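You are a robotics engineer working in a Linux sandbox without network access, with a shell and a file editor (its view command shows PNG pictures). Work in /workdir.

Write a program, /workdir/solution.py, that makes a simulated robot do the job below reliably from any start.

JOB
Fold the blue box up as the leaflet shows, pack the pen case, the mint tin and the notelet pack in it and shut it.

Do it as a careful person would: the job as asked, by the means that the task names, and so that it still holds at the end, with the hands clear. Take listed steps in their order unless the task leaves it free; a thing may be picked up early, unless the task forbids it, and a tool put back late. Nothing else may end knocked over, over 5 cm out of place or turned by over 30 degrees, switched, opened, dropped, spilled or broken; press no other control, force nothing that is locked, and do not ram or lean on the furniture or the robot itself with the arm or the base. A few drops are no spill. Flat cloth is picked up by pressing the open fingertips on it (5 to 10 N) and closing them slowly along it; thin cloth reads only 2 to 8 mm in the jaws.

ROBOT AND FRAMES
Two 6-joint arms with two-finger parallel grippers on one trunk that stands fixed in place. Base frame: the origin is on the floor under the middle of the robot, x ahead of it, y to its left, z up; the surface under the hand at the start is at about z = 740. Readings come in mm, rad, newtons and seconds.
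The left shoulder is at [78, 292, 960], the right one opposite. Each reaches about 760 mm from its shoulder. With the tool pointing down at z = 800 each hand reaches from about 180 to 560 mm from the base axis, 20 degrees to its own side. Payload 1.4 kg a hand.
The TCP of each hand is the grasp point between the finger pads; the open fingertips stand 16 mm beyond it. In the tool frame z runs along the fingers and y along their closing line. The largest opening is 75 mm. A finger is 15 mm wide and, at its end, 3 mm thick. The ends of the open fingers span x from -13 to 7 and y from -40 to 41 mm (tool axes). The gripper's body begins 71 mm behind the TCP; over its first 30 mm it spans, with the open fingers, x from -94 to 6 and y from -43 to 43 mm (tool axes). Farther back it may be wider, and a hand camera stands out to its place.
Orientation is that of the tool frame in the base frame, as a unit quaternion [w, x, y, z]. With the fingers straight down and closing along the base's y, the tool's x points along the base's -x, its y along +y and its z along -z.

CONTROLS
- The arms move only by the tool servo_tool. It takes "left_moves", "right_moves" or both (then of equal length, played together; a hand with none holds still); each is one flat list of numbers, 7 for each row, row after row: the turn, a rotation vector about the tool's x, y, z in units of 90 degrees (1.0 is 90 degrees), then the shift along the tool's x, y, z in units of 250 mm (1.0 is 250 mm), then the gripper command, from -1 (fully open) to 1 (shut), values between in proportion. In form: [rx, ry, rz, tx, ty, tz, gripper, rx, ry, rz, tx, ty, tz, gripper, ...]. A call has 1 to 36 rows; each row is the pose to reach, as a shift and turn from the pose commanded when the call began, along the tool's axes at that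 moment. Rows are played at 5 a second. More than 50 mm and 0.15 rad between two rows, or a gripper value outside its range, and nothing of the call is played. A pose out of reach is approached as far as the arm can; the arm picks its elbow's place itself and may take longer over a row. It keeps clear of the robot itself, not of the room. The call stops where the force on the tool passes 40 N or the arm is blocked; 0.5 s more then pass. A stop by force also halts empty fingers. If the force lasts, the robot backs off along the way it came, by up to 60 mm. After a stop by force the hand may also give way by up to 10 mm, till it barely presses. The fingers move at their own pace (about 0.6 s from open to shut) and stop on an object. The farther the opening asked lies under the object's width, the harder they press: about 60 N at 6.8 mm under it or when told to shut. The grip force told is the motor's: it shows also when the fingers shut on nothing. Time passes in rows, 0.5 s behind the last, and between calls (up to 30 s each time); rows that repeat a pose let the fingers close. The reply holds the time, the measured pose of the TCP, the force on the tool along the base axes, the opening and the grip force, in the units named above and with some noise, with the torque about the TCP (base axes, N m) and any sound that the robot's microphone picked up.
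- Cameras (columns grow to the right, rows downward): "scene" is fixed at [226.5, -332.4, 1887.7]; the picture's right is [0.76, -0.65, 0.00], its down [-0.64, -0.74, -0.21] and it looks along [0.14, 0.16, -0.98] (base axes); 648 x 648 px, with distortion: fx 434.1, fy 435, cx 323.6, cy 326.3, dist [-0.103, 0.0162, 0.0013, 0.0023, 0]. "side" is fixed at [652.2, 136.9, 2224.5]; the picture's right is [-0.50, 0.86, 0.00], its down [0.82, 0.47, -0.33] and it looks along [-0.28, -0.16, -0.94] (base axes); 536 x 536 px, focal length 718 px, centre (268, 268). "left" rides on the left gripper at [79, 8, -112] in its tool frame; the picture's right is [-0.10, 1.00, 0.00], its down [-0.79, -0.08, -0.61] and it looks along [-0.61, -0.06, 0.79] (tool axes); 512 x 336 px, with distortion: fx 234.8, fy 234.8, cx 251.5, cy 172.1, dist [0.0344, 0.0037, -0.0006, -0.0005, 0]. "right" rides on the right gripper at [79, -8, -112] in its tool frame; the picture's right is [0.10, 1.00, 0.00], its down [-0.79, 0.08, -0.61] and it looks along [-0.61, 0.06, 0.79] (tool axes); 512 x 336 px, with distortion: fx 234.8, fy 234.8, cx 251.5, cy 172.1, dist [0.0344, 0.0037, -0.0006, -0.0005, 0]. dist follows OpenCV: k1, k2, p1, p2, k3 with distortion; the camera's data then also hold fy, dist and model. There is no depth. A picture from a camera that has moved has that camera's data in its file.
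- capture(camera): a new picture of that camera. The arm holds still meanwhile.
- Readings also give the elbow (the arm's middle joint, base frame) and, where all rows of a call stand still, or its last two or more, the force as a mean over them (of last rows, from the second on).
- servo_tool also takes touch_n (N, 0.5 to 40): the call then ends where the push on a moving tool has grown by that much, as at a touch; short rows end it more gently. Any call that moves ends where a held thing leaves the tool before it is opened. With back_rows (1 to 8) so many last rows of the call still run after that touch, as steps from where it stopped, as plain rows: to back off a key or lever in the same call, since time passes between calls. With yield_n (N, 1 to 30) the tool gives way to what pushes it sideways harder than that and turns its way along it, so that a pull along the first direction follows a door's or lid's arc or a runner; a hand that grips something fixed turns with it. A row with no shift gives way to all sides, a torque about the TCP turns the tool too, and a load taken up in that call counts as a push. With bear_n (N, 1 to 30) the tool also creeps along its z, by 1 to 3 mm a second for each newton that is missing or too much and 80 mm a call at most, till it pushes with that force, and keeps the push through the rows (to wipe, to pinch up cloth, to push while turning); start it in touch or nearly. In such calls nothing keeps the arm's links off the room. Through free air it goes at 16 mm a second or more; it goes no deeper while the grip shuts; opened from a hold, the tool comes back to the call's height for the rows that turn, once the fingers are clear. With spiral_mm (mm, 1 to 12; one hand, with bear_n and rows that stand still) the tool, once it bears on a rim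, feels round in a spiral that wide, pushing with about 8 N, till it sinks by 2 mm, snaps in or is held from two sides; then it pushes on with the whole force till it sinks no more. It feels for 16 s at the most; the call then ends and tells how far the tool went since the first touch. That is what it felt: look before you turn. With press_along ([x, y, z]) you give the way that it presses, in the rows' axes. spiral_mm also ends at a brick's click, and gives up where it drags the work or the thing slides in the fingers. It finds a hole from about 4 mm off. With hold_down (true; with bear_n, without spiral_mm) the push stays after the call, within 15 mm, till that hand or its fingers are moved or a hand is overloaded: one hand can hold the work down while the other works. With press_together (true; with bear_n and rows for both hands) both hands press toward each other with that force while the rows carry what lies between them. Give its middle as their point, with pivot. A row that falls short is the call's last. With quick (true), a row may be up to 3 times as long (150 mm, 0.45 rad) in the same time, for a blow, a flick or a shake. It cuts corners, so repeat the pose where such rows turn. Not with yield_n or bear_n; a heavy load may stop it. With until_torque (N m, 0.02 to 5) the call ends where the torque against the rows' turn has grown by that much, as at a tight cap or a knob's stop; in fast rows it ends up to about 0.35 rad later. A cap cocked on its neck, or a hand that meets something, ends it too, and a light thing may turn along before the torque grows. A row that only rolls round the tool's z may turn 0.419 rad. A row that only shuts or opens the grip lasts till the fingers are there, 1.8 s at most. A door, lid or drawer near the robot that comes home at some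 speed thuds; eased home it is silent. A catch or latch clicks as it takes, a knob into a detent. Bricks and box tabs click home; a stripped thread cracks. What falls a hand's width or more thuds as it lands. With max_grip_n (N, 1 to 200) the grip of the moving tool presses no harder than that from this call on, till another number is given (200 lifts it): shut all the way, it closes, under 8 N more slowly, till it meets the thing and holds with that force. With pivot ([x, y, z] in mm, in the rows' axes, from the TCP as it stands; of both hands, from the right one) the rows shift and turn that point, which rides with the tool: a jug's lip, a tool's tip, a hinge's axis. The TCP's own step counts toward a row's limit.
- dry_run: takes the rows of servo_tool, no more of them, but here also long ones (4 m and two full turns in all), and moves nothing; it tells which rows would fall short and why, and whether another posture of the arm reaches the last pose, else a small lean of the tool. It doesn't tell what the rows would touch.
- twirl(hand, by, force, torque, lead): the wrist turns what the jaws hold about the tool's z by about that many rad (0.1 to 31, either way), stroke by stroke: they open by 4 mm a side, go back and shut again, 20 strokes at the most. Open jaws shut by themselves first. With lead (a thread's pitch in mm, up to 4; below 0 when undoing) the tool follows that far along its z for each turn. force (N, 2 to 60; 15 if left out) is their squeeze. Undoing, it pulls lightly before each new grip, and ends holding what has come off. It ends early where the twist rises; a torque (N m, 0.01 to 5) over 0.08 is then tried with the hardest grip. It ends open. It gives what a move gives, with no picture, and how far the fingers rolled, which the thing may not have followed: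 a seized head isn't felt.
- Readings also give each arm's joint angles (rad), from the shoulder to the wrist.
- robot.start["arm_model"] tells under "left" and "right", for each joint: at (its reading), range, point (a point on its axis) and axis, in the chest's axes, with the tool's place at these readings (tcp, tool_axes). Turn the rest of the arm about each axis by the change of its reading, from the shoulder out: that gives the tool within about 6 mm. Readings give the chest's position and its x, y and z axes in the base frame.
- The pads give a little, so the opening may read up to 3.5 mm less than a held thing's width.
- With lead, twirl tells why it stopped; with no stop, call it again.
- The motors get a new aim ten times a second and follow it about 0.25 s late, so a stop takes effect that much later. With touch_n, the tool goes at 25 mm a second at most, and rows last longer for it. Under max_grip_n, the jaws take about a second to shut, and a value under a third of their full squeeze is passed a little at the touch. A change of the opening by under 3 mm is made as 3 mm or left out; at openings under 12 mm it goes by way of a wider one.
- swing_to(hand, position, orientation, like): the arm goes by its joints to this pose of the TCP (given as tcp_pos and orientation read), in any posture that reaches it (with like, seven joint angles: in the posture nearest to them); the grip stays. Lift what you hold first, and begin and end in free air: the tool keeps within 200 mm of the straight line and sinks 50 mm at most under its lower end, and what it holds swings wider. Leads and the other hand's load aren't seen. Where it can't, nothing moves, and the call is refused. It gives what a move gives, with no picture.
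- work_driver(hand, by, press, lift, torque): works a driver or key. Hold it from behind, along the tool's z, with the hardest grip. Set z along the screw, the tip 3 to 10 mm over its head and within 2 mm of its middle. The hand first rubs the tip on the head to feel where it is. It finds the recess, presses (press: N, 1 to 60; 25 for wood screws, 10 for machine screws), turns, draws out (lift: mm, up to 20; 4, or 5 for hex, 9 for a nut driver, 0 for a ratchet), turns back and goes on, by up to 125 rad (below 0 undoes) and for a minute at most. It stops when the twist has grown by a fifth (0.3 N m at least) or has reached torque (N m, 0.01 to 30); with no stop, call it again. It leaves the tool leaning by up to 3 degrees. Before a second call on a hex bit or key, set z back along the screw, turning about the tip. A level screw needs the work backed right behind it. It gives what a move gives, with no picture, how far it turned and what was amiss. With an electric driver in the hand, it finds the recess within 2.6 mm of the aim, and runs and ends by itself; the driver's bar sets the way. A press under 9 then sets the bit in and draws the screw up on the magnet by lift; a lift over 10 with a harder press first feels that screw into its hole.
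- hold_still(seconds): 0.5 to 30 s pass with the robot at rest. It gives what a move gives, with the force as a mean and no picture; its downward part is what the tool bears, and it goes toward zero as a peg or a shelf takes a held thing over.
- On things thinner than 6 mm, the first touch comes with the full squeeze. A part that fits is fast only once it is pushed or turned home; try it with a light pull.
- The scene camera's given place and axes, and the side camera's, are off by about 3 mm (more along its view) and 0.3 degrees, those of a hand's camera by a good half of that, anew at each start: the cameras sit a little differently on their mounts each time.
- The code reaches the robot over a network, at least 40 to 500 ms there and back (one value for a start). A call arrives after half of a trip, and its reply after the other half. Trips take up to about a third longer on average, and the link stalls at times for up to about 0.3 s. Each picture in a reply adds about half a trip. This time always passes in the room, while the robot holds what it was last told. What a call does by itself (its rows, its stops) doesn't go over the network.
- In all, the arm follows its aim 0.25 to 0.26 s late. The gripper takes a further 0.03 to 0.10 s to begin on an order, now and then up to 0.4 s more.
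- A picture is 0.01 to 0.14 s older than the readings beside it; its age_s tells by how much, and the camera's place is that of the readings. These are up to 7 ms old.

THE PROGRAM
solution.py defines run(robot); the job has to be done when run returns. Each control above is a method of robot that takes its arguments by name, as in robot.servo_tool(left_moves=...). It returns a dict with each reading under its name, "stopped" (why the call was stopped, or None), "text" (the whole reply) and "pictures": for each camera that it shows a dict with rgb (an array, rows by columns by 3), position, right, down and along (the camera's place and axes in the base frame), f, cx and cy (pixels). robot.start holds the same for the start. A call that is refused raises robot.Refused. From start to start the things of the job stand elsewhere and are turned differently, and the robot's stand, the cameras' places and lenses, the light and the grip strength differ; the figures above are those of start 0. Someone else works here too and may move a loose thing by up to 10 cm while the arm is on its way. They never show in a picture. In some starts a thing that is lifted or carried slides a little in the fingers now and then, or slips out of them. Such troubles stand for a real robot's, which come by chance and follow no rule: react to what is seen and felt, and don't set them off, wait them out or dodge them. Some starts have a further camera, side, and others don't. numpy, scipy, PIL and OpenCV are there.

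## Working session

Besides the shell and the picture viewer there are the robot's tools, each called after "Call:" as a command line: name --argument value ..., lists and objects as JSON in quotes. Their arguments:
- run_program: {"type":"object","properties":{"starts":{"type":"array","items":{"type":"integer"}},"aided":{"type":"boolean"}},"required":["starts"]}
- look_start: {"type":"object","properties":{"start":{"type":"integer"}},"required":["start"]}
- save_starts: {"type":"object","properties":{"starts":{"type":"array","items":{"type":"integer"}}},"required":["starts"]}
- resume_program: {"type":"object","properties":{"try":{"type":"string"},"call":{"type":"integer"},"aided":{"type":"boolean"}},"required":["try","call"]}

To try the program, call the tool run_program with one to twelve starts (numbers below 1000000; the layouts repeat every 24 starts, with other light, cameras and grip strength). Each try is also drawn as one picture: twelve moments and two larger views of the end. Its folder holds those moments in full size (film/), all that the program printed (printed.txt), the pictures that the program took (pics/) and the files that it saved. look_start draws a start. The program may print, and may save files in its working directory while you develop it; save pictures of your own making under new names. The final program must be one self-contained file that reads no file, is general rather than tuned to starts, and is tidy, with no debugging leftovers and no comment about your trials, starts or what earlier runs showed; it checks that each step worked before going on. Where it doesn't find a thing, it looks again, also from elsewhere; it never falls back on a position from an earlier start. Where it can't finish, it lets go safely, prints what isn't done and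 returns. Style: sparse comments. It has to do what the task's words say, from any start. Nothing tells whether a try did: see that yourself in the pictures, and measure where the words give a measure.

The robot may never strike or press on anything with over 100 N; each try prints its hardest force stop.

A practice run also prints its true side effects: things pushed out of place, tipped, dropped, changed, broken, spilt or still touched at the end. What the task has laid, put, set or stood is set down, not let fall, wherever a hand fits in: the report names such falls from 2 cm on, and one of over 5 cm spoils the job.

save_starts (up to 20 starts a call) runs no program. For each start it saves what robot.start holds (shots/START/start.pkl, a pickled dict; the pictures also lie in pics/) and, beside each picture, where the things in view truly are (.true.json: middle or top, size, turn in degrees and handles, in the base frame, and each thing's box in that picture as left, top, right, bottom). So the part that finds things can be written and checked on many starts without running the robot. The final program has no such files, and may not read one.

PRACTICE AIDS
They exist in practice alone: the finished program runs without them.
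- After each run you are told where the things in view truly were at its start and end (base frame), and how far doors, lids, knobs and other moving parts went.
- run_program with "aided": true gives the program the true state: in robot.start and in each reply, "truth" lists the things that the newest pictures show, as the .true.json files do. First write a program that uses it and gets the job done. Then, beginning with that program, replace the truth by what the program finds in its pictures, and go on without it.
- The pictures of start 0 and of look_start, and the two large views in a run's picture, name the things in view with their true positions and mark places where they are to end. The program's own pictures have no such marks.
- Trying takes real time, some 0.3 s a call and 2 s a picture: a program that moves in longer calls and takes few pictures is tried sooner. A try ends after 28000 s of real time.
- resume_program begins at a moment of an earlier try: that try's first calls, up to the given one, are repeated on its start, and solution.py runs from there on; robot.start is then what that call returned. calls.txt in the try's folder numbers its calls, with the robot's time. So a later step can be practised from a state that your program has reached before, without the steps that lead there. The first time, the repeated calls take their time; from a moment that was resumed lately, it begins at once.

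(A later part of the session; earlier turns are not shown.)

View /workdir/v/ov0.png

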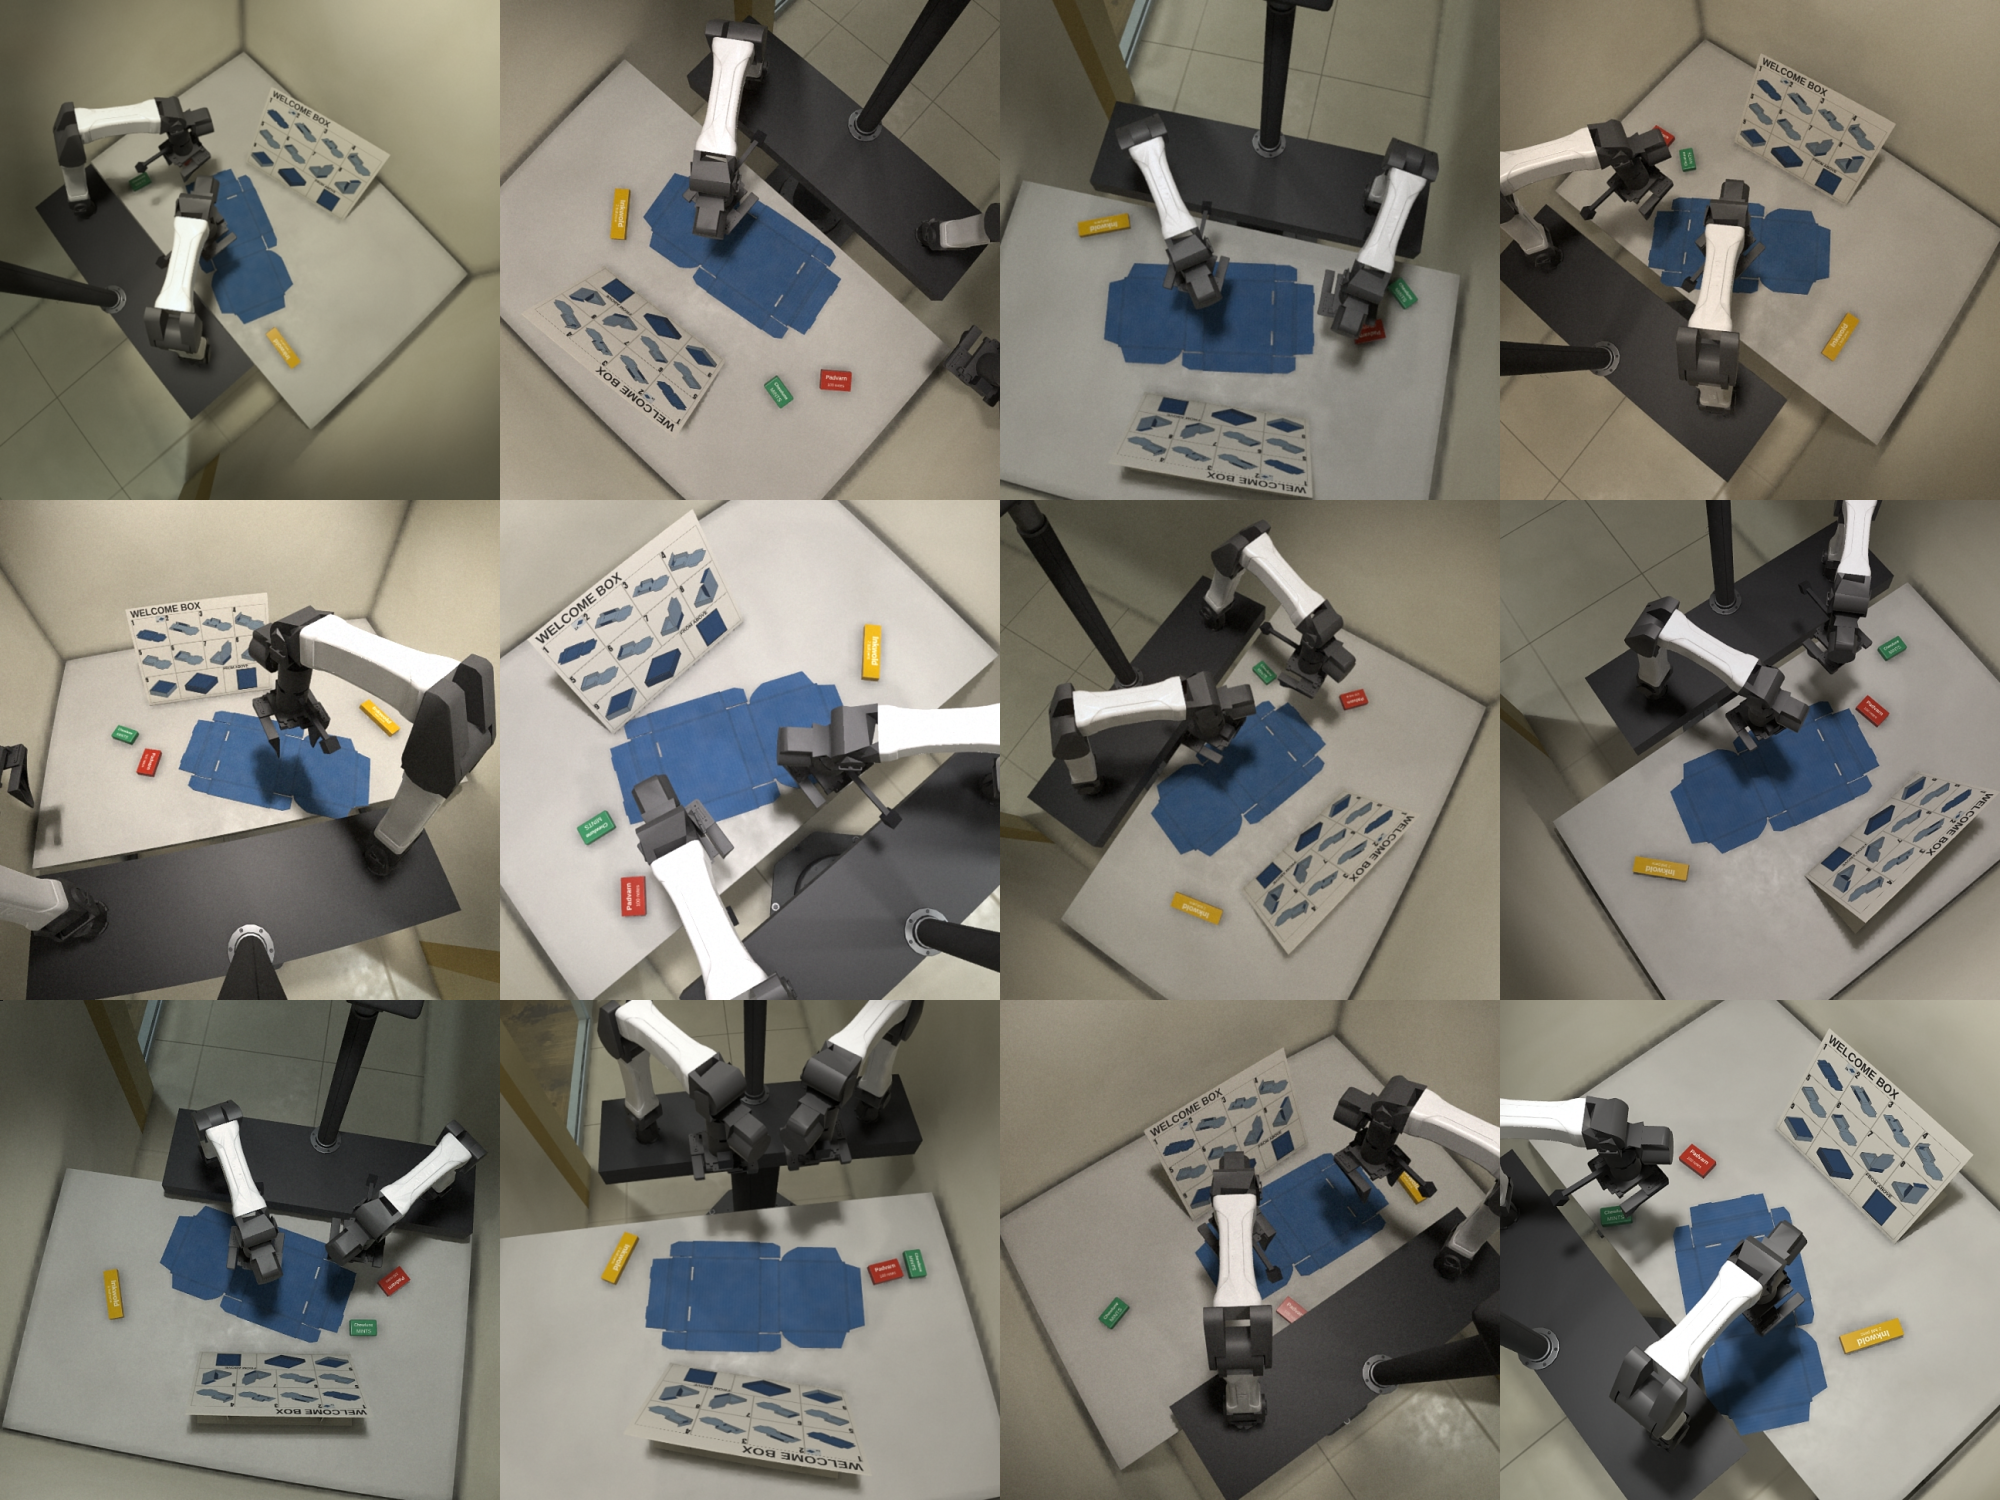

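View /workdir/v/ov1.png

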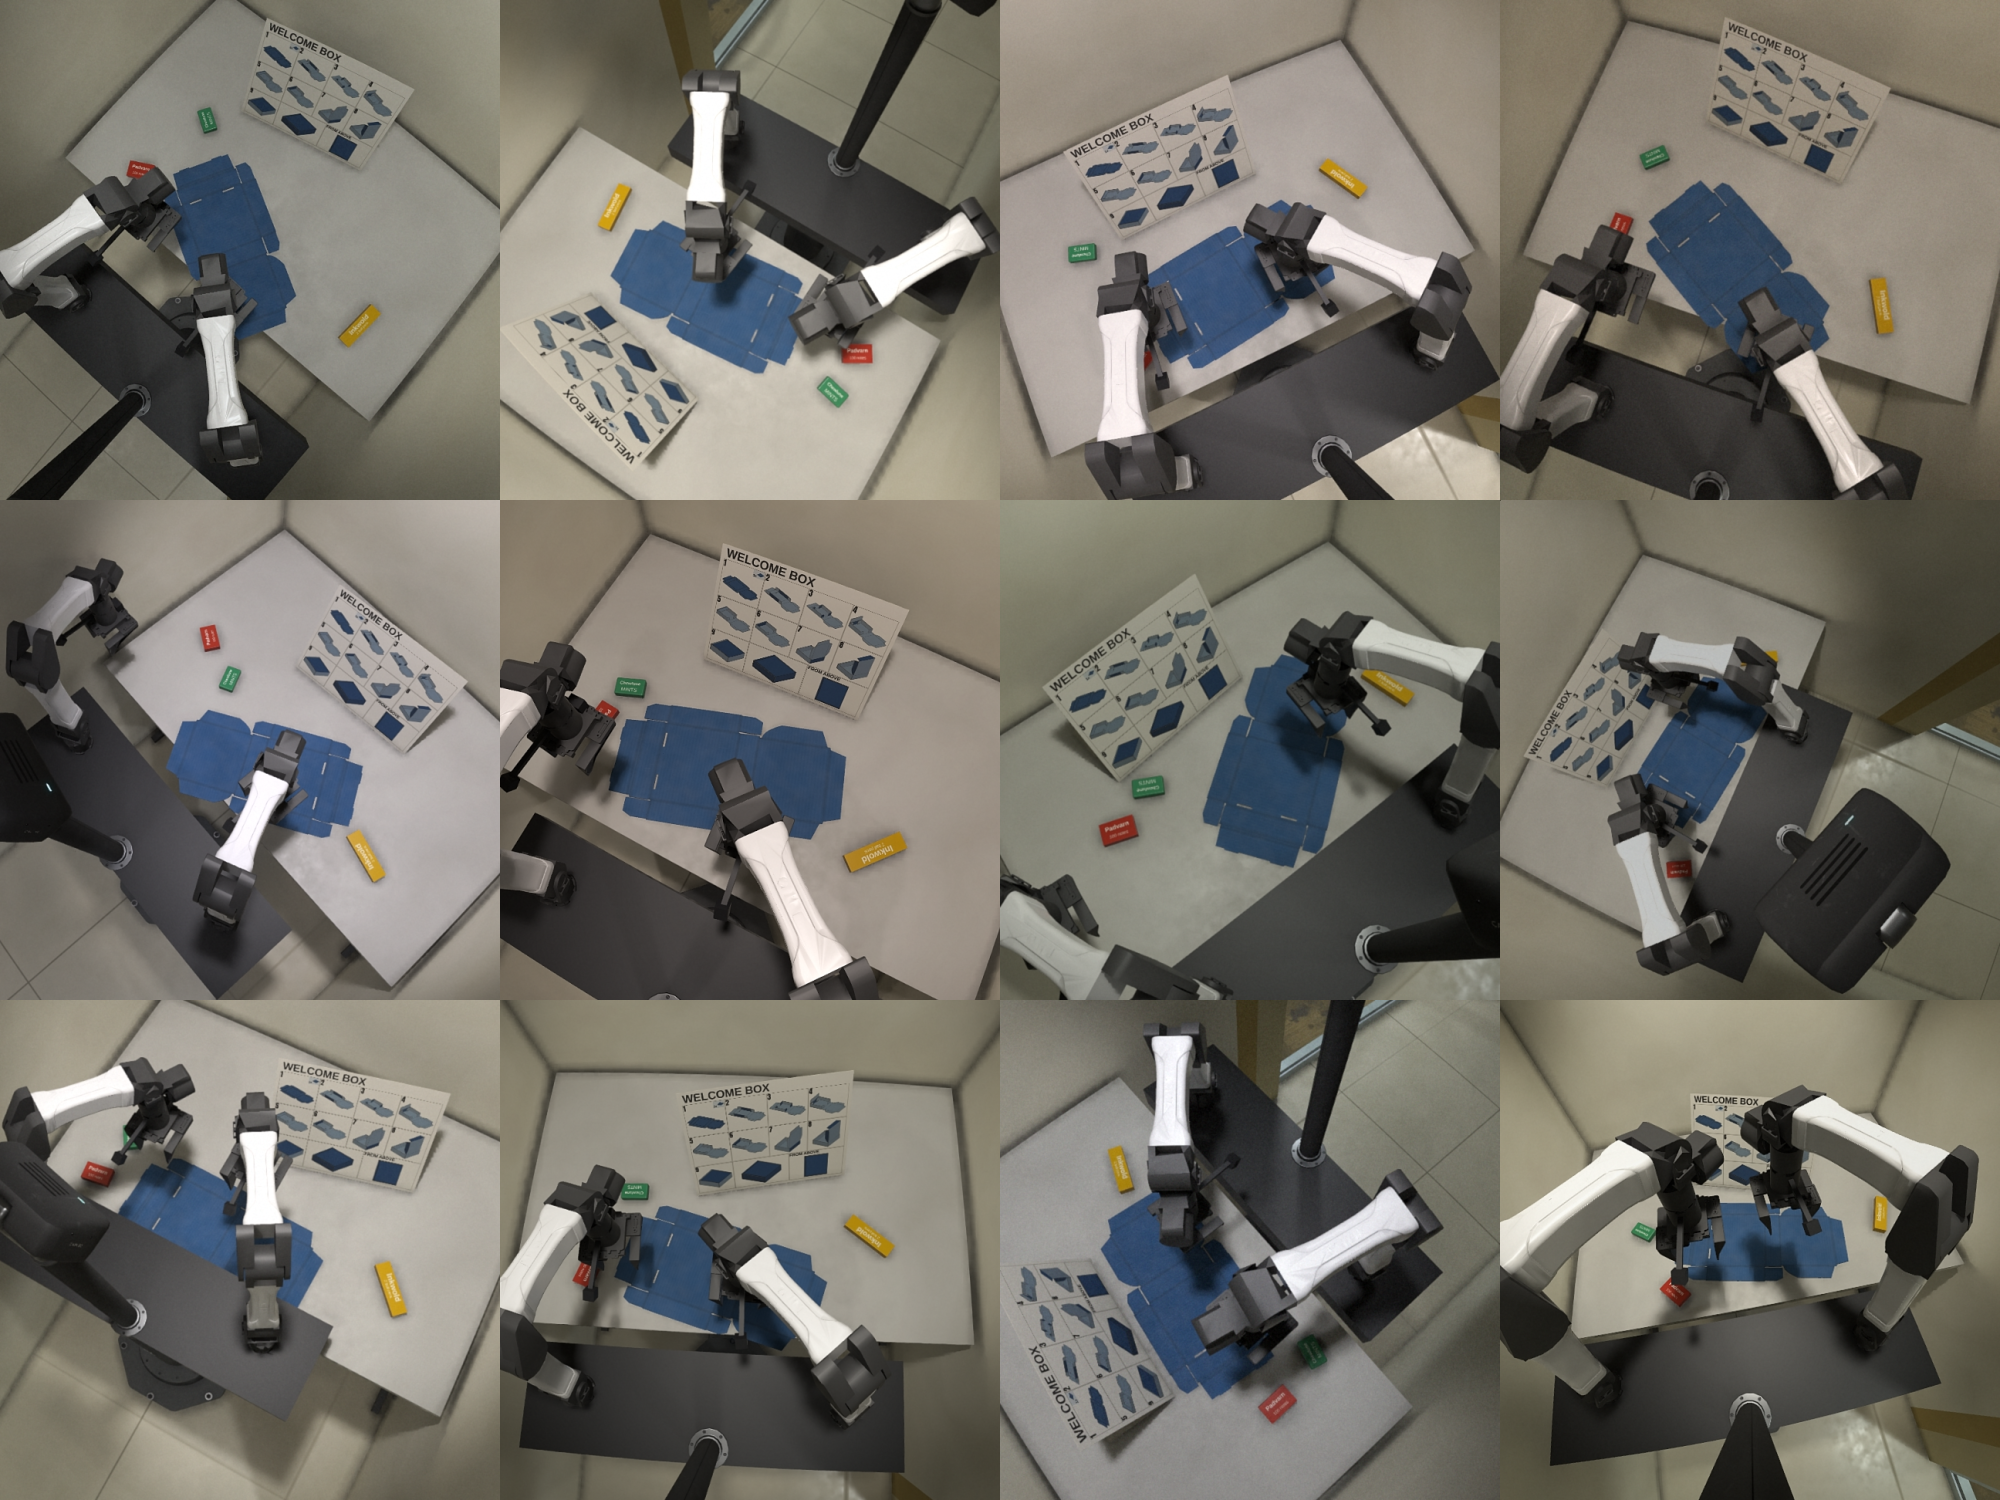

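```bash
cd /workdir; cat > geo.py <<'E'
import pickle, json, glob, numpy as np, collections
acc=collections.defaultdict(list)
for s in range(24):
    T={}
    for f in glob.glob(f'shots/{s}/pics/*.true.json'):
        for t in json.load(open(f))['things']: T[t['name']]=t
    c=np.array(T['blue box']['centre']); l=np.array(T['blue box lid']['centre'])
    v=(l-c); v[2]=0; v/=np.linalg.norm(v); u=np.array([v[1],-v[0],0]); R=np.array([u,v,[0,0,1]])
    for n,t in T.items():
        if 'pivot' in t:
            acc[n].append(np.r_[R@(np.array(t['centre'])-c),R@(np.array(t['pivot'])-c),R@t['axis'],R@(np.array(t['handles'][0])-c) if 'handles' in t else [0,0,0],t['now'],t['shut_open']])
np.set_printoptions(precision=1,suppress=True,linewidth=200)
for n in sorted(acc):
    a=np.array(acc[n]); print(n[9:].ljust(18),len(a),a.mean(0), a[:,12].min(),a[:,12].max())
for s in range(24):
    d=pickle.load(open(f'shots/{s}/start.pkl','rb'))
    print(s,d['left_tcp_pos'],d['left_orientation'],d['right_tcp_pos'],d['right_orientation'],d['pictures']['left']['f'],d['pictures']['left']['rgb'].shape)
E
python3 geo.py
```

```text
back wall          24 [  0.1 115.8   0.    0.   91.6   0.    1.    0.    0.    0.    0.    0.    0.   90.    0. ] -0.0 -0.0
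front wall         24 [  -0.1 -115.7    0.    -0.1  -91.6    0.    -1.    -0.     0.     0.     0.     0.     0.    90.     0. ] -0.0 -0.0
inner wall         19 [  -0.1 -170.     0.    -0.1 -146.5    0.    -1.    -0.     0.    -0.1 -185.8    0.     0.    90.     0. ] 0.0 0.0
left back ear      18 [-120.4  115.3    0.  -121.4   88.3    0.     1.     0.     0.  -110.8  135.7    0.     0.    90.     0. ] 0.0 0.0
left front ear     10 [-120.5 -117.8    0.  -121.2  -88.3    0.    -1.    -0.     0.  -110.6 -140.3    0.     0.    90.     0. ] -0.0 -0.0
left lid wing      12 [-110.8  229.6    0.   -92.2  226.4    0.    -0.     1.     0.  -124.1  240.5    0.     0.    90.     0. ] 0.0 0.0
left side          14 [-120.7    0.2    0.   -96.5    0.     0.    -0.     1.     0.     0.     0.     0.     0.    90.     0. ] 0.0 0.0
lid                24 [  0.  226.3   0.   -0.  139.6   0.    1.    0.    0.    0.    0.    0.    0.   90.    0. ] 0.0 0.0
lid flap           15 [ -0.  332.5   0.   -0.  312.7   0.    1.    0.    0.    0.3 344.7   0.    0.   90.    0. ] 0.0 0.0
right back ear     20 [120.4 115.2   0.  121.2  88.3   0.    1.    0.    0.  116.2 135.7   0.    0.   90.    0. ] 0.0 0.0
right front ear    20 [ 120.2 -117.6    0.   121.1  -88.4    0.    -1.     0.     0.   116.  -140.3    0.     0.    90.     0. ] -0.0 -0.0
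right lid wing     21 [110.8 229.3   0.   92.  226.3   0.    0.   -1.    0.  124.1 240.3   0.    0.   90.    0. ] 0.0 0.0
right side         22 [120.5  -0.1   0.   96.5   0.1   0.    0.   -1.    0.    0.    0.    0.    0.   90.    0. ] 0.0 0.0
wall top           21 [  -0.1 -143.2    0.    -0.  -139.6    0.    -1.    -0.     0.     0.     0.     0.     0.    90.     0. ] -0.0 -0.0
0 [360.8, 157.2, 951.4] [-0.001, 0.001, 1.0, -0.003] [258.1, -86.8, 1004.2] [-0.001, -0.002, 1.0, 0.003] 234.8 (336, 512, 3)
1 [230.5, 495.2, 1022.9] [0.002, -0.001, 1.0, 0.011] [316.4, -104.8, 975.9] [0.001, -0.001, 1.0, 0.002] 234.8 (336, 512, 3)
2 [301.7, 255.6, 951.8] [0.003, 0.0, 1.0, 0.002] [323.9, -78.2, 952.2] [-0.001, -0.002, 1.0, 0.003] 234.8 (336, 512, 3)
3 [300.3, 146.4, 987.0] [0.0, 0.0, 1.0, -0.002] [314.6, -108.3, 977.5] [-0.002, -0.003, 1.0, 0.002] 234.8 (336, 512, 3)
4 [279.8, 435.1, 971.7] [-0.001, 0.0, 1.0, 0.006] [295.1, -157.4, 979.7] [0.002, 0.001, 1.0, 0.004] 234.8 (336, 512, 3)
5 [309.1, 244.5, 952.1] [0.001, 0.001, 1.0, -0.002] [270.9, -32.4, 952.2] [0.001, -0.002, 1.0, -0.002] 234.8 (336, 512, 3)
6 [360.2, 219.9, 950.8] [0.001, 0.0, 1.0, 0.003] [268.3, -53.4, 986.2] [0.002, -0.002, 1.0, -0.001] 234.8 (336, 512, 3)
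7 [259.5, 81.7, 1002.3] [-0.001, 0.003, 1.0, -0.004] [292.2, -161.7, 975.5] [0.001, 0.0, 1.0, 0.004] 234.8 (336, 512, 3)
8 [258.0, 88.7, 995.9] [0.001, 0.003, 1.0, -0.001] [304.3, -138.2, 972.6] [0.001, -0.001, 1.0, 0.004] 234.8 (336, 512, 3)
9 [261.0, 78.3, 1017.4] [-0.001, 0.002, 1.0, -0.003] [252.0, -102.9, 1011.1] [0.0, -0.001, 1.0, 0.004] 234.8 (336, 512, 3)
10 [315.3, 114.3, 992.4] [0.002, 0.001, 1.0, 0.001] [275.5, -188.4, 1024.4] [0.001, -0.001, 1.0, 0.003] 234.8 (336, 512, 3)
11 [258.7, 86.8, 1016.1] [0.0, 0.002, 1.0, -0.003] [309.7, -243.6, 994.1] [-0.002, 0.0, 1.0, 0.002] 234.8 (336, 512, 3)
12 [312.7, 238.4, 997.6] [-0.007, 0.0, 1.0, 0.004] [272.2, -7.8, 951.1] [-0.002, -0.002, 1.0, 0.003] 234.8 (336, 512, 3)
13 [302.9, 142.2, 986.0] [0.002, 0.001, 1.0, 0.001] [307.4, -131.2, 951.9] [0.0, 0.0, 1.0, 0.003] 234.8 (336, 512, 3)
14 [331.3, 216.1, 951.6] [0.002, 0.0, 1.0, 0.002] [321.1, -92.1, 951.4] [0.002, -0.002, 1.0, -0.001] 234.8 (336, 512, 3)
15 [268.1, 286.5, 998.9] [-0.007, 0.0, 1.0, -0.002] [270.0, -32.4, 951.7] [-0.001, -0.002, 1.0, 0.003] 234.8 (336, 512, 3)
16 [275.7, 445.5, 951.6] [-0.002, -0.001, 1.0, 0.006] [286.4, -171.4, 989.1] [0.0, 0.0, 1.0, 0.003] 234.8 (336, 512, 3)
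17 [281.1, 366.2, 979.3] [0.001, 0.004, 1.0, 0.003] [272.6, -0.2, 951.1] [0.0, -0.002, 1.0, 0.002] 234.8 (336, 512, 3)
18 [279.9, 434.1, 951.1] [-0.001, -0.001, 1.0, 0.007] [336.0, -206.3, 952.4] [0.0, 0.0, 1.0, 0.002] 234.8 (336, 512, 3)
19 [262.0, 74.9, 986.1] [-0.003, 0.002, 1.0, 0.006] [378.7, -261.2, 950.5] [0.001, 0.0, 1.0, 0.002] 234.8 (336, 512, 3)
20 [309.9, 123.6, 973.9] [0.0, 0.001, 1.0, -0.002] [306.9, -131.6, 1010.9] [0.002, -0.002, 1.0, -0.002] 234.8 (336, 512, 3)
21 [333.9, 210.8, 950.8] [0.003, 0.0, 1.0, -0.004] [267.2, -52.4, 951.7] [0.0, -0.002, 1.0, 0.003] 234.8 (336, 512, 3)
22 [308.1, 245.1, 1014.8] [-0.001, 0.001, 1.0, -0.003] [273.3, -5.8, 950.6] [0.002, -0.002, 1.0, 0.0] 234.8 (336, 512, 3)
23 [267.4, 51.8, 1003.8] [-0.001, 0.002, 1.0, -0.003] [301.8, -143.7, 1001.8] [0.001, 0.0, 1.0, 0.003] 234.8 (336, 512, 3)
```

```bash
cd /workdir; cat > dev.py <<'E'
import pickle, json, glob, numpy as np, cv2
def project(c,P):
    d=np.asarray(P,float)-c['position']
    z=d@np.asarray(c['along']); x=d@np.asarray(c['right'])/z; y=d@np.asarray(c['down'])/z
    if c.get('dist') is not None:
        k1,k2,p1,p2,k3=c['dist']; r=x*x+y*y; g=1+r*(k1+r*(k2+r*k3))
        x,y=x*g+2*p1*x*y+p2*(r+2*x*x), y*g+p1*(r+2*y*y)+2*p2*x*y
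    return np.stack([c['f']*x+c['cx'],c.get('fy',c['f'])*y+c['cy']],-1)
def ray(c,p):
    K=np.array([[c['f'],0,c['cx']],[0,c.get('fy',c['f']),c['cy']],[0,0,1]])
    q=cv2.undistortPoints(np.array(p,float).reshape(-1,1,2),K,np.array(c.get('dist',np.zeros(5)),float)).reshape(2)
    d=q[0]*np.array(c['right'])+q[1]*np.array(c['down'])+np.array(c['along']); return d/np.linalg.norm(d)
def tri(obs):
    A=np.zeros((3,3));b=np.zeros(3)
    for c,p in obs:
        d=ray(c,p);M=np.eye(3)-np.outer(d,d);A+=M;b+=M@c['position']
    return np.linalg.solve(A,b)
def start(s): return pickle.load(open(f'/workdir/shots/{s}/start.pkl','rb'))
def truth(s):
    T={}
    for f in glob.glob(f'/workdir/shots/{s}/pics/*.true.json'):
        for t in json.load(open(f))['things']: T[t['name']]=t
    return T
def load(p):
    c=json.load(open(p.replace('.png','.json'))); c={k:(np.array(v) if isinstance(v,list) else v) for k,v in c.items()}; c['rgb']=cv2.imread(p)[:,:,::-1].copy(); return c
def rect(c,o,u,v,w,h):
    i,j=np.meshgrid(np.arange(w),np.arange(h))
    P=np.asarray(o,float)+i[...,None]*np.asarray(u,float)+j[...,None]*np.asarray(v,float)
    m=project(c,P).astype(np.float32)
    return cv2.remap(c['rgb'],m[...,0],m[...,1],cv2.INTER_CUBIC)
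E
python3 -c "
from dev import *
d=start(20)
a=d['pictures']['scene']['rgb'];b=d['pictures']['side']['rgb']
im=np.zeros((648,648+b.shape[1],3),np.uint8);im[:,:648]=a;im[:b.shape[0],648:]=b
cv2.imwrite('v/a.png',im[:,:,::-1])
"
```

```text
(no output)
```

View /workdir/v/a.png

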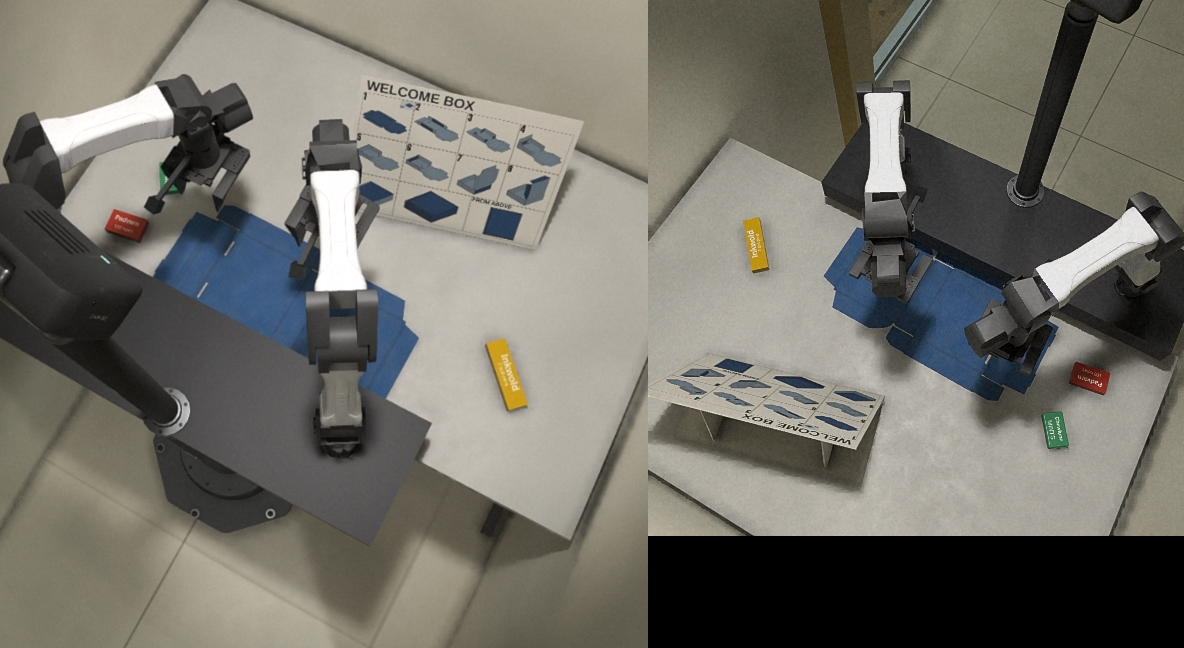

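```bash
cd /workdir; python3 -c "
from dev import *
d=start(20)
a=d['pictures']['scene'];b=d['pictures']['side']
print('leaf TL',tri([(a,(362,75)),(b,(862-648,449))]))
print('leaf BR',tri([(a,(538,248)),(b,(712-648,352))]))
print('shelf',tri([(a,(431,422)),(b,(822-648,181))]),tri([(a,(370,545)),(b,(868-648,118))]))
def onz(c,p,z):
    r=ray(c,p);return c['position']+r*(z-c['position'][2])/r[2]
print(onz(b,(884-648,396),740),onz(a,(583,121),985))
print('table',onz(a,(570,538),740),onz(b,(730-648,139),740),onz(b,(1178-648,358),740))
"

```

```text
leaf TL [653.34364429 -25.06834369 997.53029938]
leaf BR [ 614.29640066 -470.72552725  747.1618257 ]
shelf [ 159.16205268 -430.15646513  862.09522452] [ -75.74322338 -438.14945707  819.33582302]
[508.62968095 -66.01239221 740.        ] [ 775.8516062  -437.01119186  985.        ]
table [ 112.04335192 -770.68048549  740.        ] [ 109.65304865 -762.01236593  740.        ] [113.41735604 481.40245254 740.        ]
```

```bash
cd /workdir; cat > lib0.py <<'E'
import numpy as np, cv2, pickle
from scipy.spatial.transform import Rotation as Rot
def unit(v):
    v=np.asarray(v,float); return v/np.linalg.norm(v)
def quatR(q): return Rot.from_quat([q[1],q[2],q[3],q[0]]).as_matrix()
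def rotv(v): return Rot.from_rotvec(v).as_matrix()
def logR(R): return Rot.from_matrix(R).as_rotvec()
DOWN=np.diag([-1.,1,-1])
CAMP={'left':np.array([79,8,-112.]),'right':np.array([79,-8,-112.])}
class Rig:
    def __init__(s,robot):
        s.r=robot; s.last=robot.start
        s.cmd={h:s.pose(h) for h in('left','right')}
        s.g={h:-1 for h in s.cmd}
        s.camT={}
        for h in s.cmd:
            c=robot.start['pictures'][h]; p,R=s.pose(h)
            s.camT[h]=(R.T@(c['position']-p),Rot.from_matrix(R.T@np.array([c['right'],c['down'],c['along']]).T).as_matrix())
    def pose(s,h): return np.array(s.last[h+'_tcp_pos'],float),quatR(s.last[h+'_orientation'])
    def move(s,goals,step=45,hold=1,**kw):
        n=1
        for h,(p,R,g) in goals.items():
            n=max(n,int(np.ceil(np.linalg.norm(p-s.cmd[h][0])/step)),int(np.ceil(np.linalg.norm(logR(s.cmd[h][1].T@R))/0.14)))
        path={h:[(s.cmd[h][0]+(p-s.cmd[h][0])*t,s.cmd[h][1]@rotv(logR(s.cmd[h][1].T@R)*t),g) for t in list(np.arange(1,n+1)/n)+[1]*hold] for h,(p,R,g) in goals.items()}
        for i in range(0,n+hold,36):
            a={}
            for h in path:
                p0,R0=s.cmd[h]
                a[h+'_moves']=[float(x) for p,R,g in path[h][i:i+36] for x in np.r_[logR(R0.T@R)/(np.pi/2),R0.T@(p-p0)/250,g]]
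                s.cmd[h]=path[h][i:i+36][-1][:2]
            s.last=s.r.servo_tool(**a,**kw)
            if s.last['stopped']:
                print('STOP',s.last['stopped'])
                for h in path: s.cmd[h]=s.pose(h)
                break
        return s.last
    def campose(s,h,pos,along,down):
        z=unit(along); x=unit(np.cross(down,z)); y=np.cross(z,x)
        R=np.array([x,y,z]).T@s.camT[h][1].T
        return np.asarray(pos)-R@s.camT[h][0],R
E
cat > e1.py <<'E'
def run(robot):
    g=Rig(robot)
    print([a for a in dir(robot) if not a.startswith('_')])
    print(g.camT)
    BL=np.array([509,-66,740.]);BR=np.array([614,-471,740.]);TL=np.array([653,-25,997.])
    n=unit(np.cross(BR-BL,TL-BL)); print(n)
    r=g.move({'left':(np.array([280,400,1000.]),DOWN,-1)})
    print(r['text'],list(r['pictures']),r.keys())
    first=True
    for b in(0.8,0.5,0.25):
      for a in (0.14,0.38,0.62,0.86):
        t=BL+(BR-BL)*a+(TL-BL)*b
        d=unit(-n+np.array([0,0,-0.1]))
        al=rotv(unit(BR-BL)*0.28)@d
        p,R=g.campose('right',t-d*175,al,[0,0,1])
        r=g.move({'right':(p,R,-1)})
        print(p.round(),r['right_tcp_pos'],r['right_joint angles'],r['right_force'])
        if first: print(r['text']); first=False
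        robot.capture(camera='right')
E
cat lib0.py e1.py > solution.py
```

```text
(no output)
```

Call:
run_program --starts '[20]' --aided true

```text
start 20: the program ran to its end; ended at 21 s after 25 calls; force stops 0; side effects: none; picture: runs/003_start20/film.png
truly, at the start (base frame, mm): blue box middle [264.0, 14.0, 741.0], turned 179.0 degrees; pen case middle [342.0, -526.0, 750.0], turned -137.0 degrees; blue box inside top [263.0, 12.0, 743.0], turned 179.0 degrees; mint tin middle [400.0, 295.0, 750.0], turned 35.0 degrees; notelet pack middle [258.0, 317.0, 749.0], turned -81.0 degrees; blue box front wall middle [266.0, 130.0, 741.0], turned to -0.0 degrees (shut 90.0, open 0.0); blue box wall top middle [267.0, 157.0, 741.0], turned to -0.0 degrees (shut 90.0, open 0.0); blue box inner wall middle [268.0, 184.0, 741.0], turned to 0.0 degrees (shut 90.0, open 0.0); blue box left front ear middle [387.0, 129.0, 741.0], turned to -0.0 degrees (shut 90.0, open 0.0); blue box left side middle [384.0, 11.0, 741.0], turned to 0.0 degrees (shut 90.0, open 0.0); blue box back wall middle [261.0, -102.0, 741.0], turned to -0.0 degrees (shut 90.0, open 0.0); blue box left back ear middle [381.0, -104.0, 741.0], turned to 0.0 degrees (shut 90.0, open 0.0); blue box lid middle [258.0, -212.0, 741.0], turned to 0.0 degrees (shut 90.0, open 0.0); blue box left lid wing middle [369.0, -218.0, 741.0], turned to 0.0 degrees (shut 90.0, open 0.0); blue box right side middle [143.0, 17.0, 741.0], turned to 0.0 degrees (shut 90.0, open 0.0); blue box right back ear middle [140.0, -98.0, 741.0], turned to 0.0 degrees (shut 90.0, open 0.0)
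truly, at the end (base frame, mm): blue box middle [264.0, 14.0, 741.0], turned 179.0 degrees; pen case middle [342.0, -526.0, 750.0], turned -137.0 degrees; blue box inside top [263.0, 12.0, 743.0], turned 179.0 degrees; mint tin middle [400.0, 295.0, 750.0], turned 35.0 degrees; notelet pack middle [258.0, 317.0, 749.0], turned -81.0 degrees; blue box left lid wing middle [369.0, -218.0, 741.0], turned to 0.0 degrees (shut 90.0, open 0.0); box leaflet middle [658.0, -245.0, 873.0], turned -75.0 degrees; blue box lid flap middle [255.0, -318.0, 741.0], turned to 0.0 degrees (shut 90.0, open 0.0); blue box left back ear middle [381.0, -104.0, 741.0], turned to 0.0 degrees (shut 90.0, open 0.0); blue box lid middle [258.0, -212.0, 741.0], turned to 0.0 degrees (shut 90.0, open 0.0); blue box back wall middle [261.0, -102.0, 741.0], turned to -0.0 degrees (shut 90.0, open 0.0); blue box inner wall middle [268.0, 184.0, 741.0], turned to 0.0 degrees (shut 90.0, open 0.0); blue box wall top middle [267.0, 157.0, 741.0], turned to -0.0 degrees (shut 90.0, open 0.0); blue box left side middle [384.0, 11.0, 741.0], turned to 0.0 degrees (shut 90.0, open 0.0); blue box right lid wing middle [147.0, -213.0, 741.0], turned to 0.0 degrees (shut 90.0, open 0.0); blue box front wall middle [266.0, 130.0, 741.0], turned to -0.0 degrees (shut 90.0, open 0.0)
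truly, parts that move: blue box front wall turns from 90 (shut) to 0 (open) degrees: -0 at the start, -0 to -0 on the way, -0 at the end; blue box wall top turns from 90 (shut) to 0 (open) degrees: -0 at the start, -0 to -0 on the way, -0 at the end; blue box inner wall turns from 90 (shut) to 0 (open) degrees: 0 at the start, 0 to 0 on the way, 0 at the end; blue box left front ear turns from 90 (shut) to 0 (open) degrees: -0 at the start, -0 to -0 on the way, -0 at the end; blue box left side turns from 90 (shut) to 0 (open) degrees: 0 at the start, 0 to 0 on the way, 0 at the end; blue box back wall turns from 90 (shut) to 0 (open) degrees: -0 at the start, -0 to -0 on the way, -0 at the end; blue box left back ear turns from 90 (shut) to 0 (open) degrees: 0 at the start, 0 to 0 on the way, 0 at the end; blue box lid turns from 90 (shut) to 0 (open) degrees: 0 at the start, 0 to 0 on the way, 0 at the end
t angles', 'left_elbow', 'right_tcp_pos', 'right_orientation', 'right_force', 'right_torque', 'right_gripper_width', 'right_gripper_force', 'right_joint angles', 'right_elbow', "left joints allow a turn about the tool's z of", 'chest position', 'chest axes', 'truth', 'pictures'])
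[624. -93. 996.] [535.0, -102.1, 1001.5] [0.393, 0.976, 0.0, 0.291, 1.45, 1.632, 0.267] [-2.1, 0.0, -0.1]
time: 4.0
left_tcp_pos: [279.9, 400.4, 999.4]
left_orientation: [0.001, 0.0, 1.0, 0.005]
left_force: [-2.1, -0.7, -1.5]
left_torque: [0.05, -0.04, 0.03]
left_gripper_width: 74.9
left_gripper_force: 0.1
left_joint angles: [-0.358, 0.035, 0.0, 1.712, 1.389, 1.58, -0.358]
left_elbow: [86.9, 310.1, 1224.2]
right_tcp_pos: [535.0, -102.1, 1001.5]
right_orientation: [0.208, -0.055, 0.976, 0.039]
right_force: [-2.1, 0.0, -0.1]
right_torque: [0.01, 0.03, -0.01]
right_gripper_width: 74.9
right_gripper_force: 0.0
right_joint angles: [0.393, 0.976, 0.0, 0.291, 1.45, 1.632, 0.267]
right_elbow: [281.0, -209.0, 1107.9]
right hand out of reach, approached as far as the arm can: row 6 (row 6: the arm can't take that pose from this posture; short by 8.0 mm and 0.017 rad)
right joints allow a turn about the tool's z of: [1.745, 0.0]
chest position: [0.1, 0.1, 959.9]
chest axes: [[1.0, 0.0, 0.0], [0.0, 1.0, 0.0], [0.0, 0.0, 1.0]]
[ 649. -190.  996.] [560.4, -202.7, 996.4] [0.182, 0.853, 0.0, 0.552, 1.311, 1.557, 0.077] [-0.7, 0.4, -1.1]
[ 674. -287.  996.] [575.9, -289.0, 1002.5] [0.0, 0.967, 0.0, 0.309, 1.429, 1.482, -0.091] [-1.4, 1.0, 0.3]
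[ 700. -384.  996.] [575.7, -293.5, 994.4] [-0.01, 0.986, 0.0, 0.302, 1.436, 1.477, -0.101] [-3.0, 0.0, -1.4]
[ 581. -105.  919.] [455.2, -13.3, 929.2] [0.641, 0.648, 0.0, 1.178, 0.923, 1.731, 0.489] [0.4, 0.4, -0.2]
[ 606. -202.  919.] [477.8, -111.8, 926.2] [0.428, 0.513, 0.0, 1.403, 0.813, 1.658, 0.3] [4.7, 3.7, -0.1]
[ 631. -299.  919.] [499.3, -208.5, 925.2] [0.194, 0.475, 0.0, 1.466, 0.78, 1.562, 0.087] [2.5, 0.5, 0.9]
[ 656. -397.  919.] [520.3, -307.2, 927.2] [-0.042, 0.522, 0.0, 1.388, 0.815, 1.466, -0.129] [-2.1, 0.1, -1.6]
[ 545. -115.  855.] [410.0, -23.3, 873.0] [0.686, 0.513, 0.0, 1.618, 0.62, 1.749, 0.532] [-2.0, -1.2, 0.3]
[ 570. -212.  855.] [433.1, -121.2, 869.0] [0.452, 0.398, 0.0, 1.806, 0.525, 1.669, 0.323] [2.1, -0.1, -0.8]
[ 595. -310.  855.] [453.3, -218.7, 868.6] [0.19, 0.36, 0.0, 1.866, 0.496, 1.56, 0.084] [0.9, 1.0, -0.2]
[ 620. -407.  855.] [474.8, -317.5, 870.2] [-0.073, 0.405, 0.0, 1.792, 0.527, 1.452, -0.157] [-1.9, -0.1, 0.0]
```

```bash
cd /workdir; ls runs/003_start20 runs/003_start20/*/ | head -60; head -c 1800 runs/003_start20/printed.txt; head -5 runs/003_start20/calls.txt | cut -c1-300; cat > mos.py <<'E'
import sys,cv2,numpy as np
out,cols,sc=sys.argv[1],int(sys.argv[2]),float(sys.argv[3]); fs=sys.argv[4:]
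ims=[cv2.imread(f) for f in fs]
ims=[cv2.resize(i,None,fx=sc,fy=sc,interpolation=cv2.INTER_AREA if sc<1 else cv2.INTER_CUBIC) for i in ims]
H=max(i.shape[0] for i in ims);W=max(i.shape[1] for i in ims)
o=np.zeros((H*((len(ims)+cols-1)//cols),W*cols,3),np.uint8)
for k,i in enumerate(ims):
    cv2.putText(i,fs[k].split('/')[-1][:-4],(3,14),0,0.45,(0,255,255),1)
    o[k//cols*H:k//cols*H+i.shape[0],k%cols*W:k%cols*W+i.shape[1]]=i
cv2.imwrite(out,o)
E
python3 mos.py v/a.png 4 1 runs/003_start20/pics/*right.png
```

```text
runs/003_start20:
calls.txt
film
film.png
pics
printed.txt
solution.py

runs/003_start20/film/:
00_0s.png
01_0s.png
02_5s.png
03_5s.png
04_5s.png
05_11s.png
06_11s.png
07_16s.png
08_16s.png
09_16s.png
10_21s.png
11_21s.png

runs/003_start20/pics/:
000_left.json
000_left.png
000_right.json
000_right.png
000_scene.json
000_scene.png
000_side.json
000_side.png
003_right.json
003_right.png
006_right.json
006_right.png
008_right.json
008_right.png
010_right.json
010_right.png
012_right.json
012_right.png
015_right.json
015_right.png
017_right.json
017_right.png
019_right.json
019_right.png
022_right.json
022_right.png
024_right.json
024_right.png
026_right.json
026_right.png
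028_right.json
028_right.png
['Refused', 'start']
{'left': (array([  78.91619452,    7.79451903, -111.93238904]), array([[-9.75374593e-02, -7.87388088e-01, -6.08692404e-01],
       [ 9.95231640e-01, -7.67666572e-02, -6.01736016e-02],
       [ 6.52696044e-04, -6.11659120e-01,  7.91121163e-01]])), 'right': (array([  79.18689616,   -8.83059123, -112.18251261]), array([[ 9.80602911e-02, -7.87612015e-01, -6.08318579e-01],
       [ 9.95180457e-01,  7.74888241e-02,  6.00944270e-02],
       [-1.93201305e-04, -6.11279639e-01,  7.91414661e-01]]))}
[-0.83646894 -0.21686232  0.5032797 ]
time: 2.2
left_tcp_pos: [279.8, 400.4, 999.4]
left_orientation: [0.001, 0.0, 1.0, 0.005]
left_force: [-1.4, -1.2, -0.8]
left_torque: [0.11, -0.02, 0.03]
left_gripper_width: 74.9
left_gripper_force: 0.1
left_joint angles: [-0.358, 0.035, 0.0, 1.712, 1.389, 1.58, -0.358]
left_elbow: [86.9, 310.1, 1224.2]
right_tcp_pos: [306.9, -131.6, 1010.9]
right_orientation: [0.002, -0.002, 1.0, -0.002]
right_force: [-0.2, 0.8, -0.5]
right_torque: [0.02, 0.02, 0.01]
right_gripper_width: 74.9
right_gripper_force: 0.1
right_joint angles: [0.527, 0.255, 0.0, 1.414, 1.473, 1.576, 0.524]
right_elbow: [134.8, -255.9, 1215.0]
left joints allow a turn about the tool's z of: [1.745, -2.618]
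chest position: [0.1, 0.1, 959.9]
chest axes: [[1.0, 0.0, 0.0], [0.0, 1.0, 0.0], [0.0, 0.0, 1.0]] [] dict_keys(['stopped', 'text', 'time', 'left_tcp_pos', 'left_orientation', 'left_force', 'left_torque', 'left_gripper_width', 'left_gripper_force', 'left_joint angles', 'left_elbow', 'right_tcp_pos', 'right_orientation', 'right_force', 'right_torque', 'right_gripper_width', 'right_gripper_force', 'right_joint angles', 'right_elbow', "left joints allow a turn about the tool's z of", 'chest position', 'chest axes', 'truth', 'pictures'])
[624. -93. 996.] [535.0, -102.1, 1 2.2 s servo_tool
2 4.0 s servo_tool
3 4.0 s capture
4 5.4 s servo_tool
5 5.5 s capture
```

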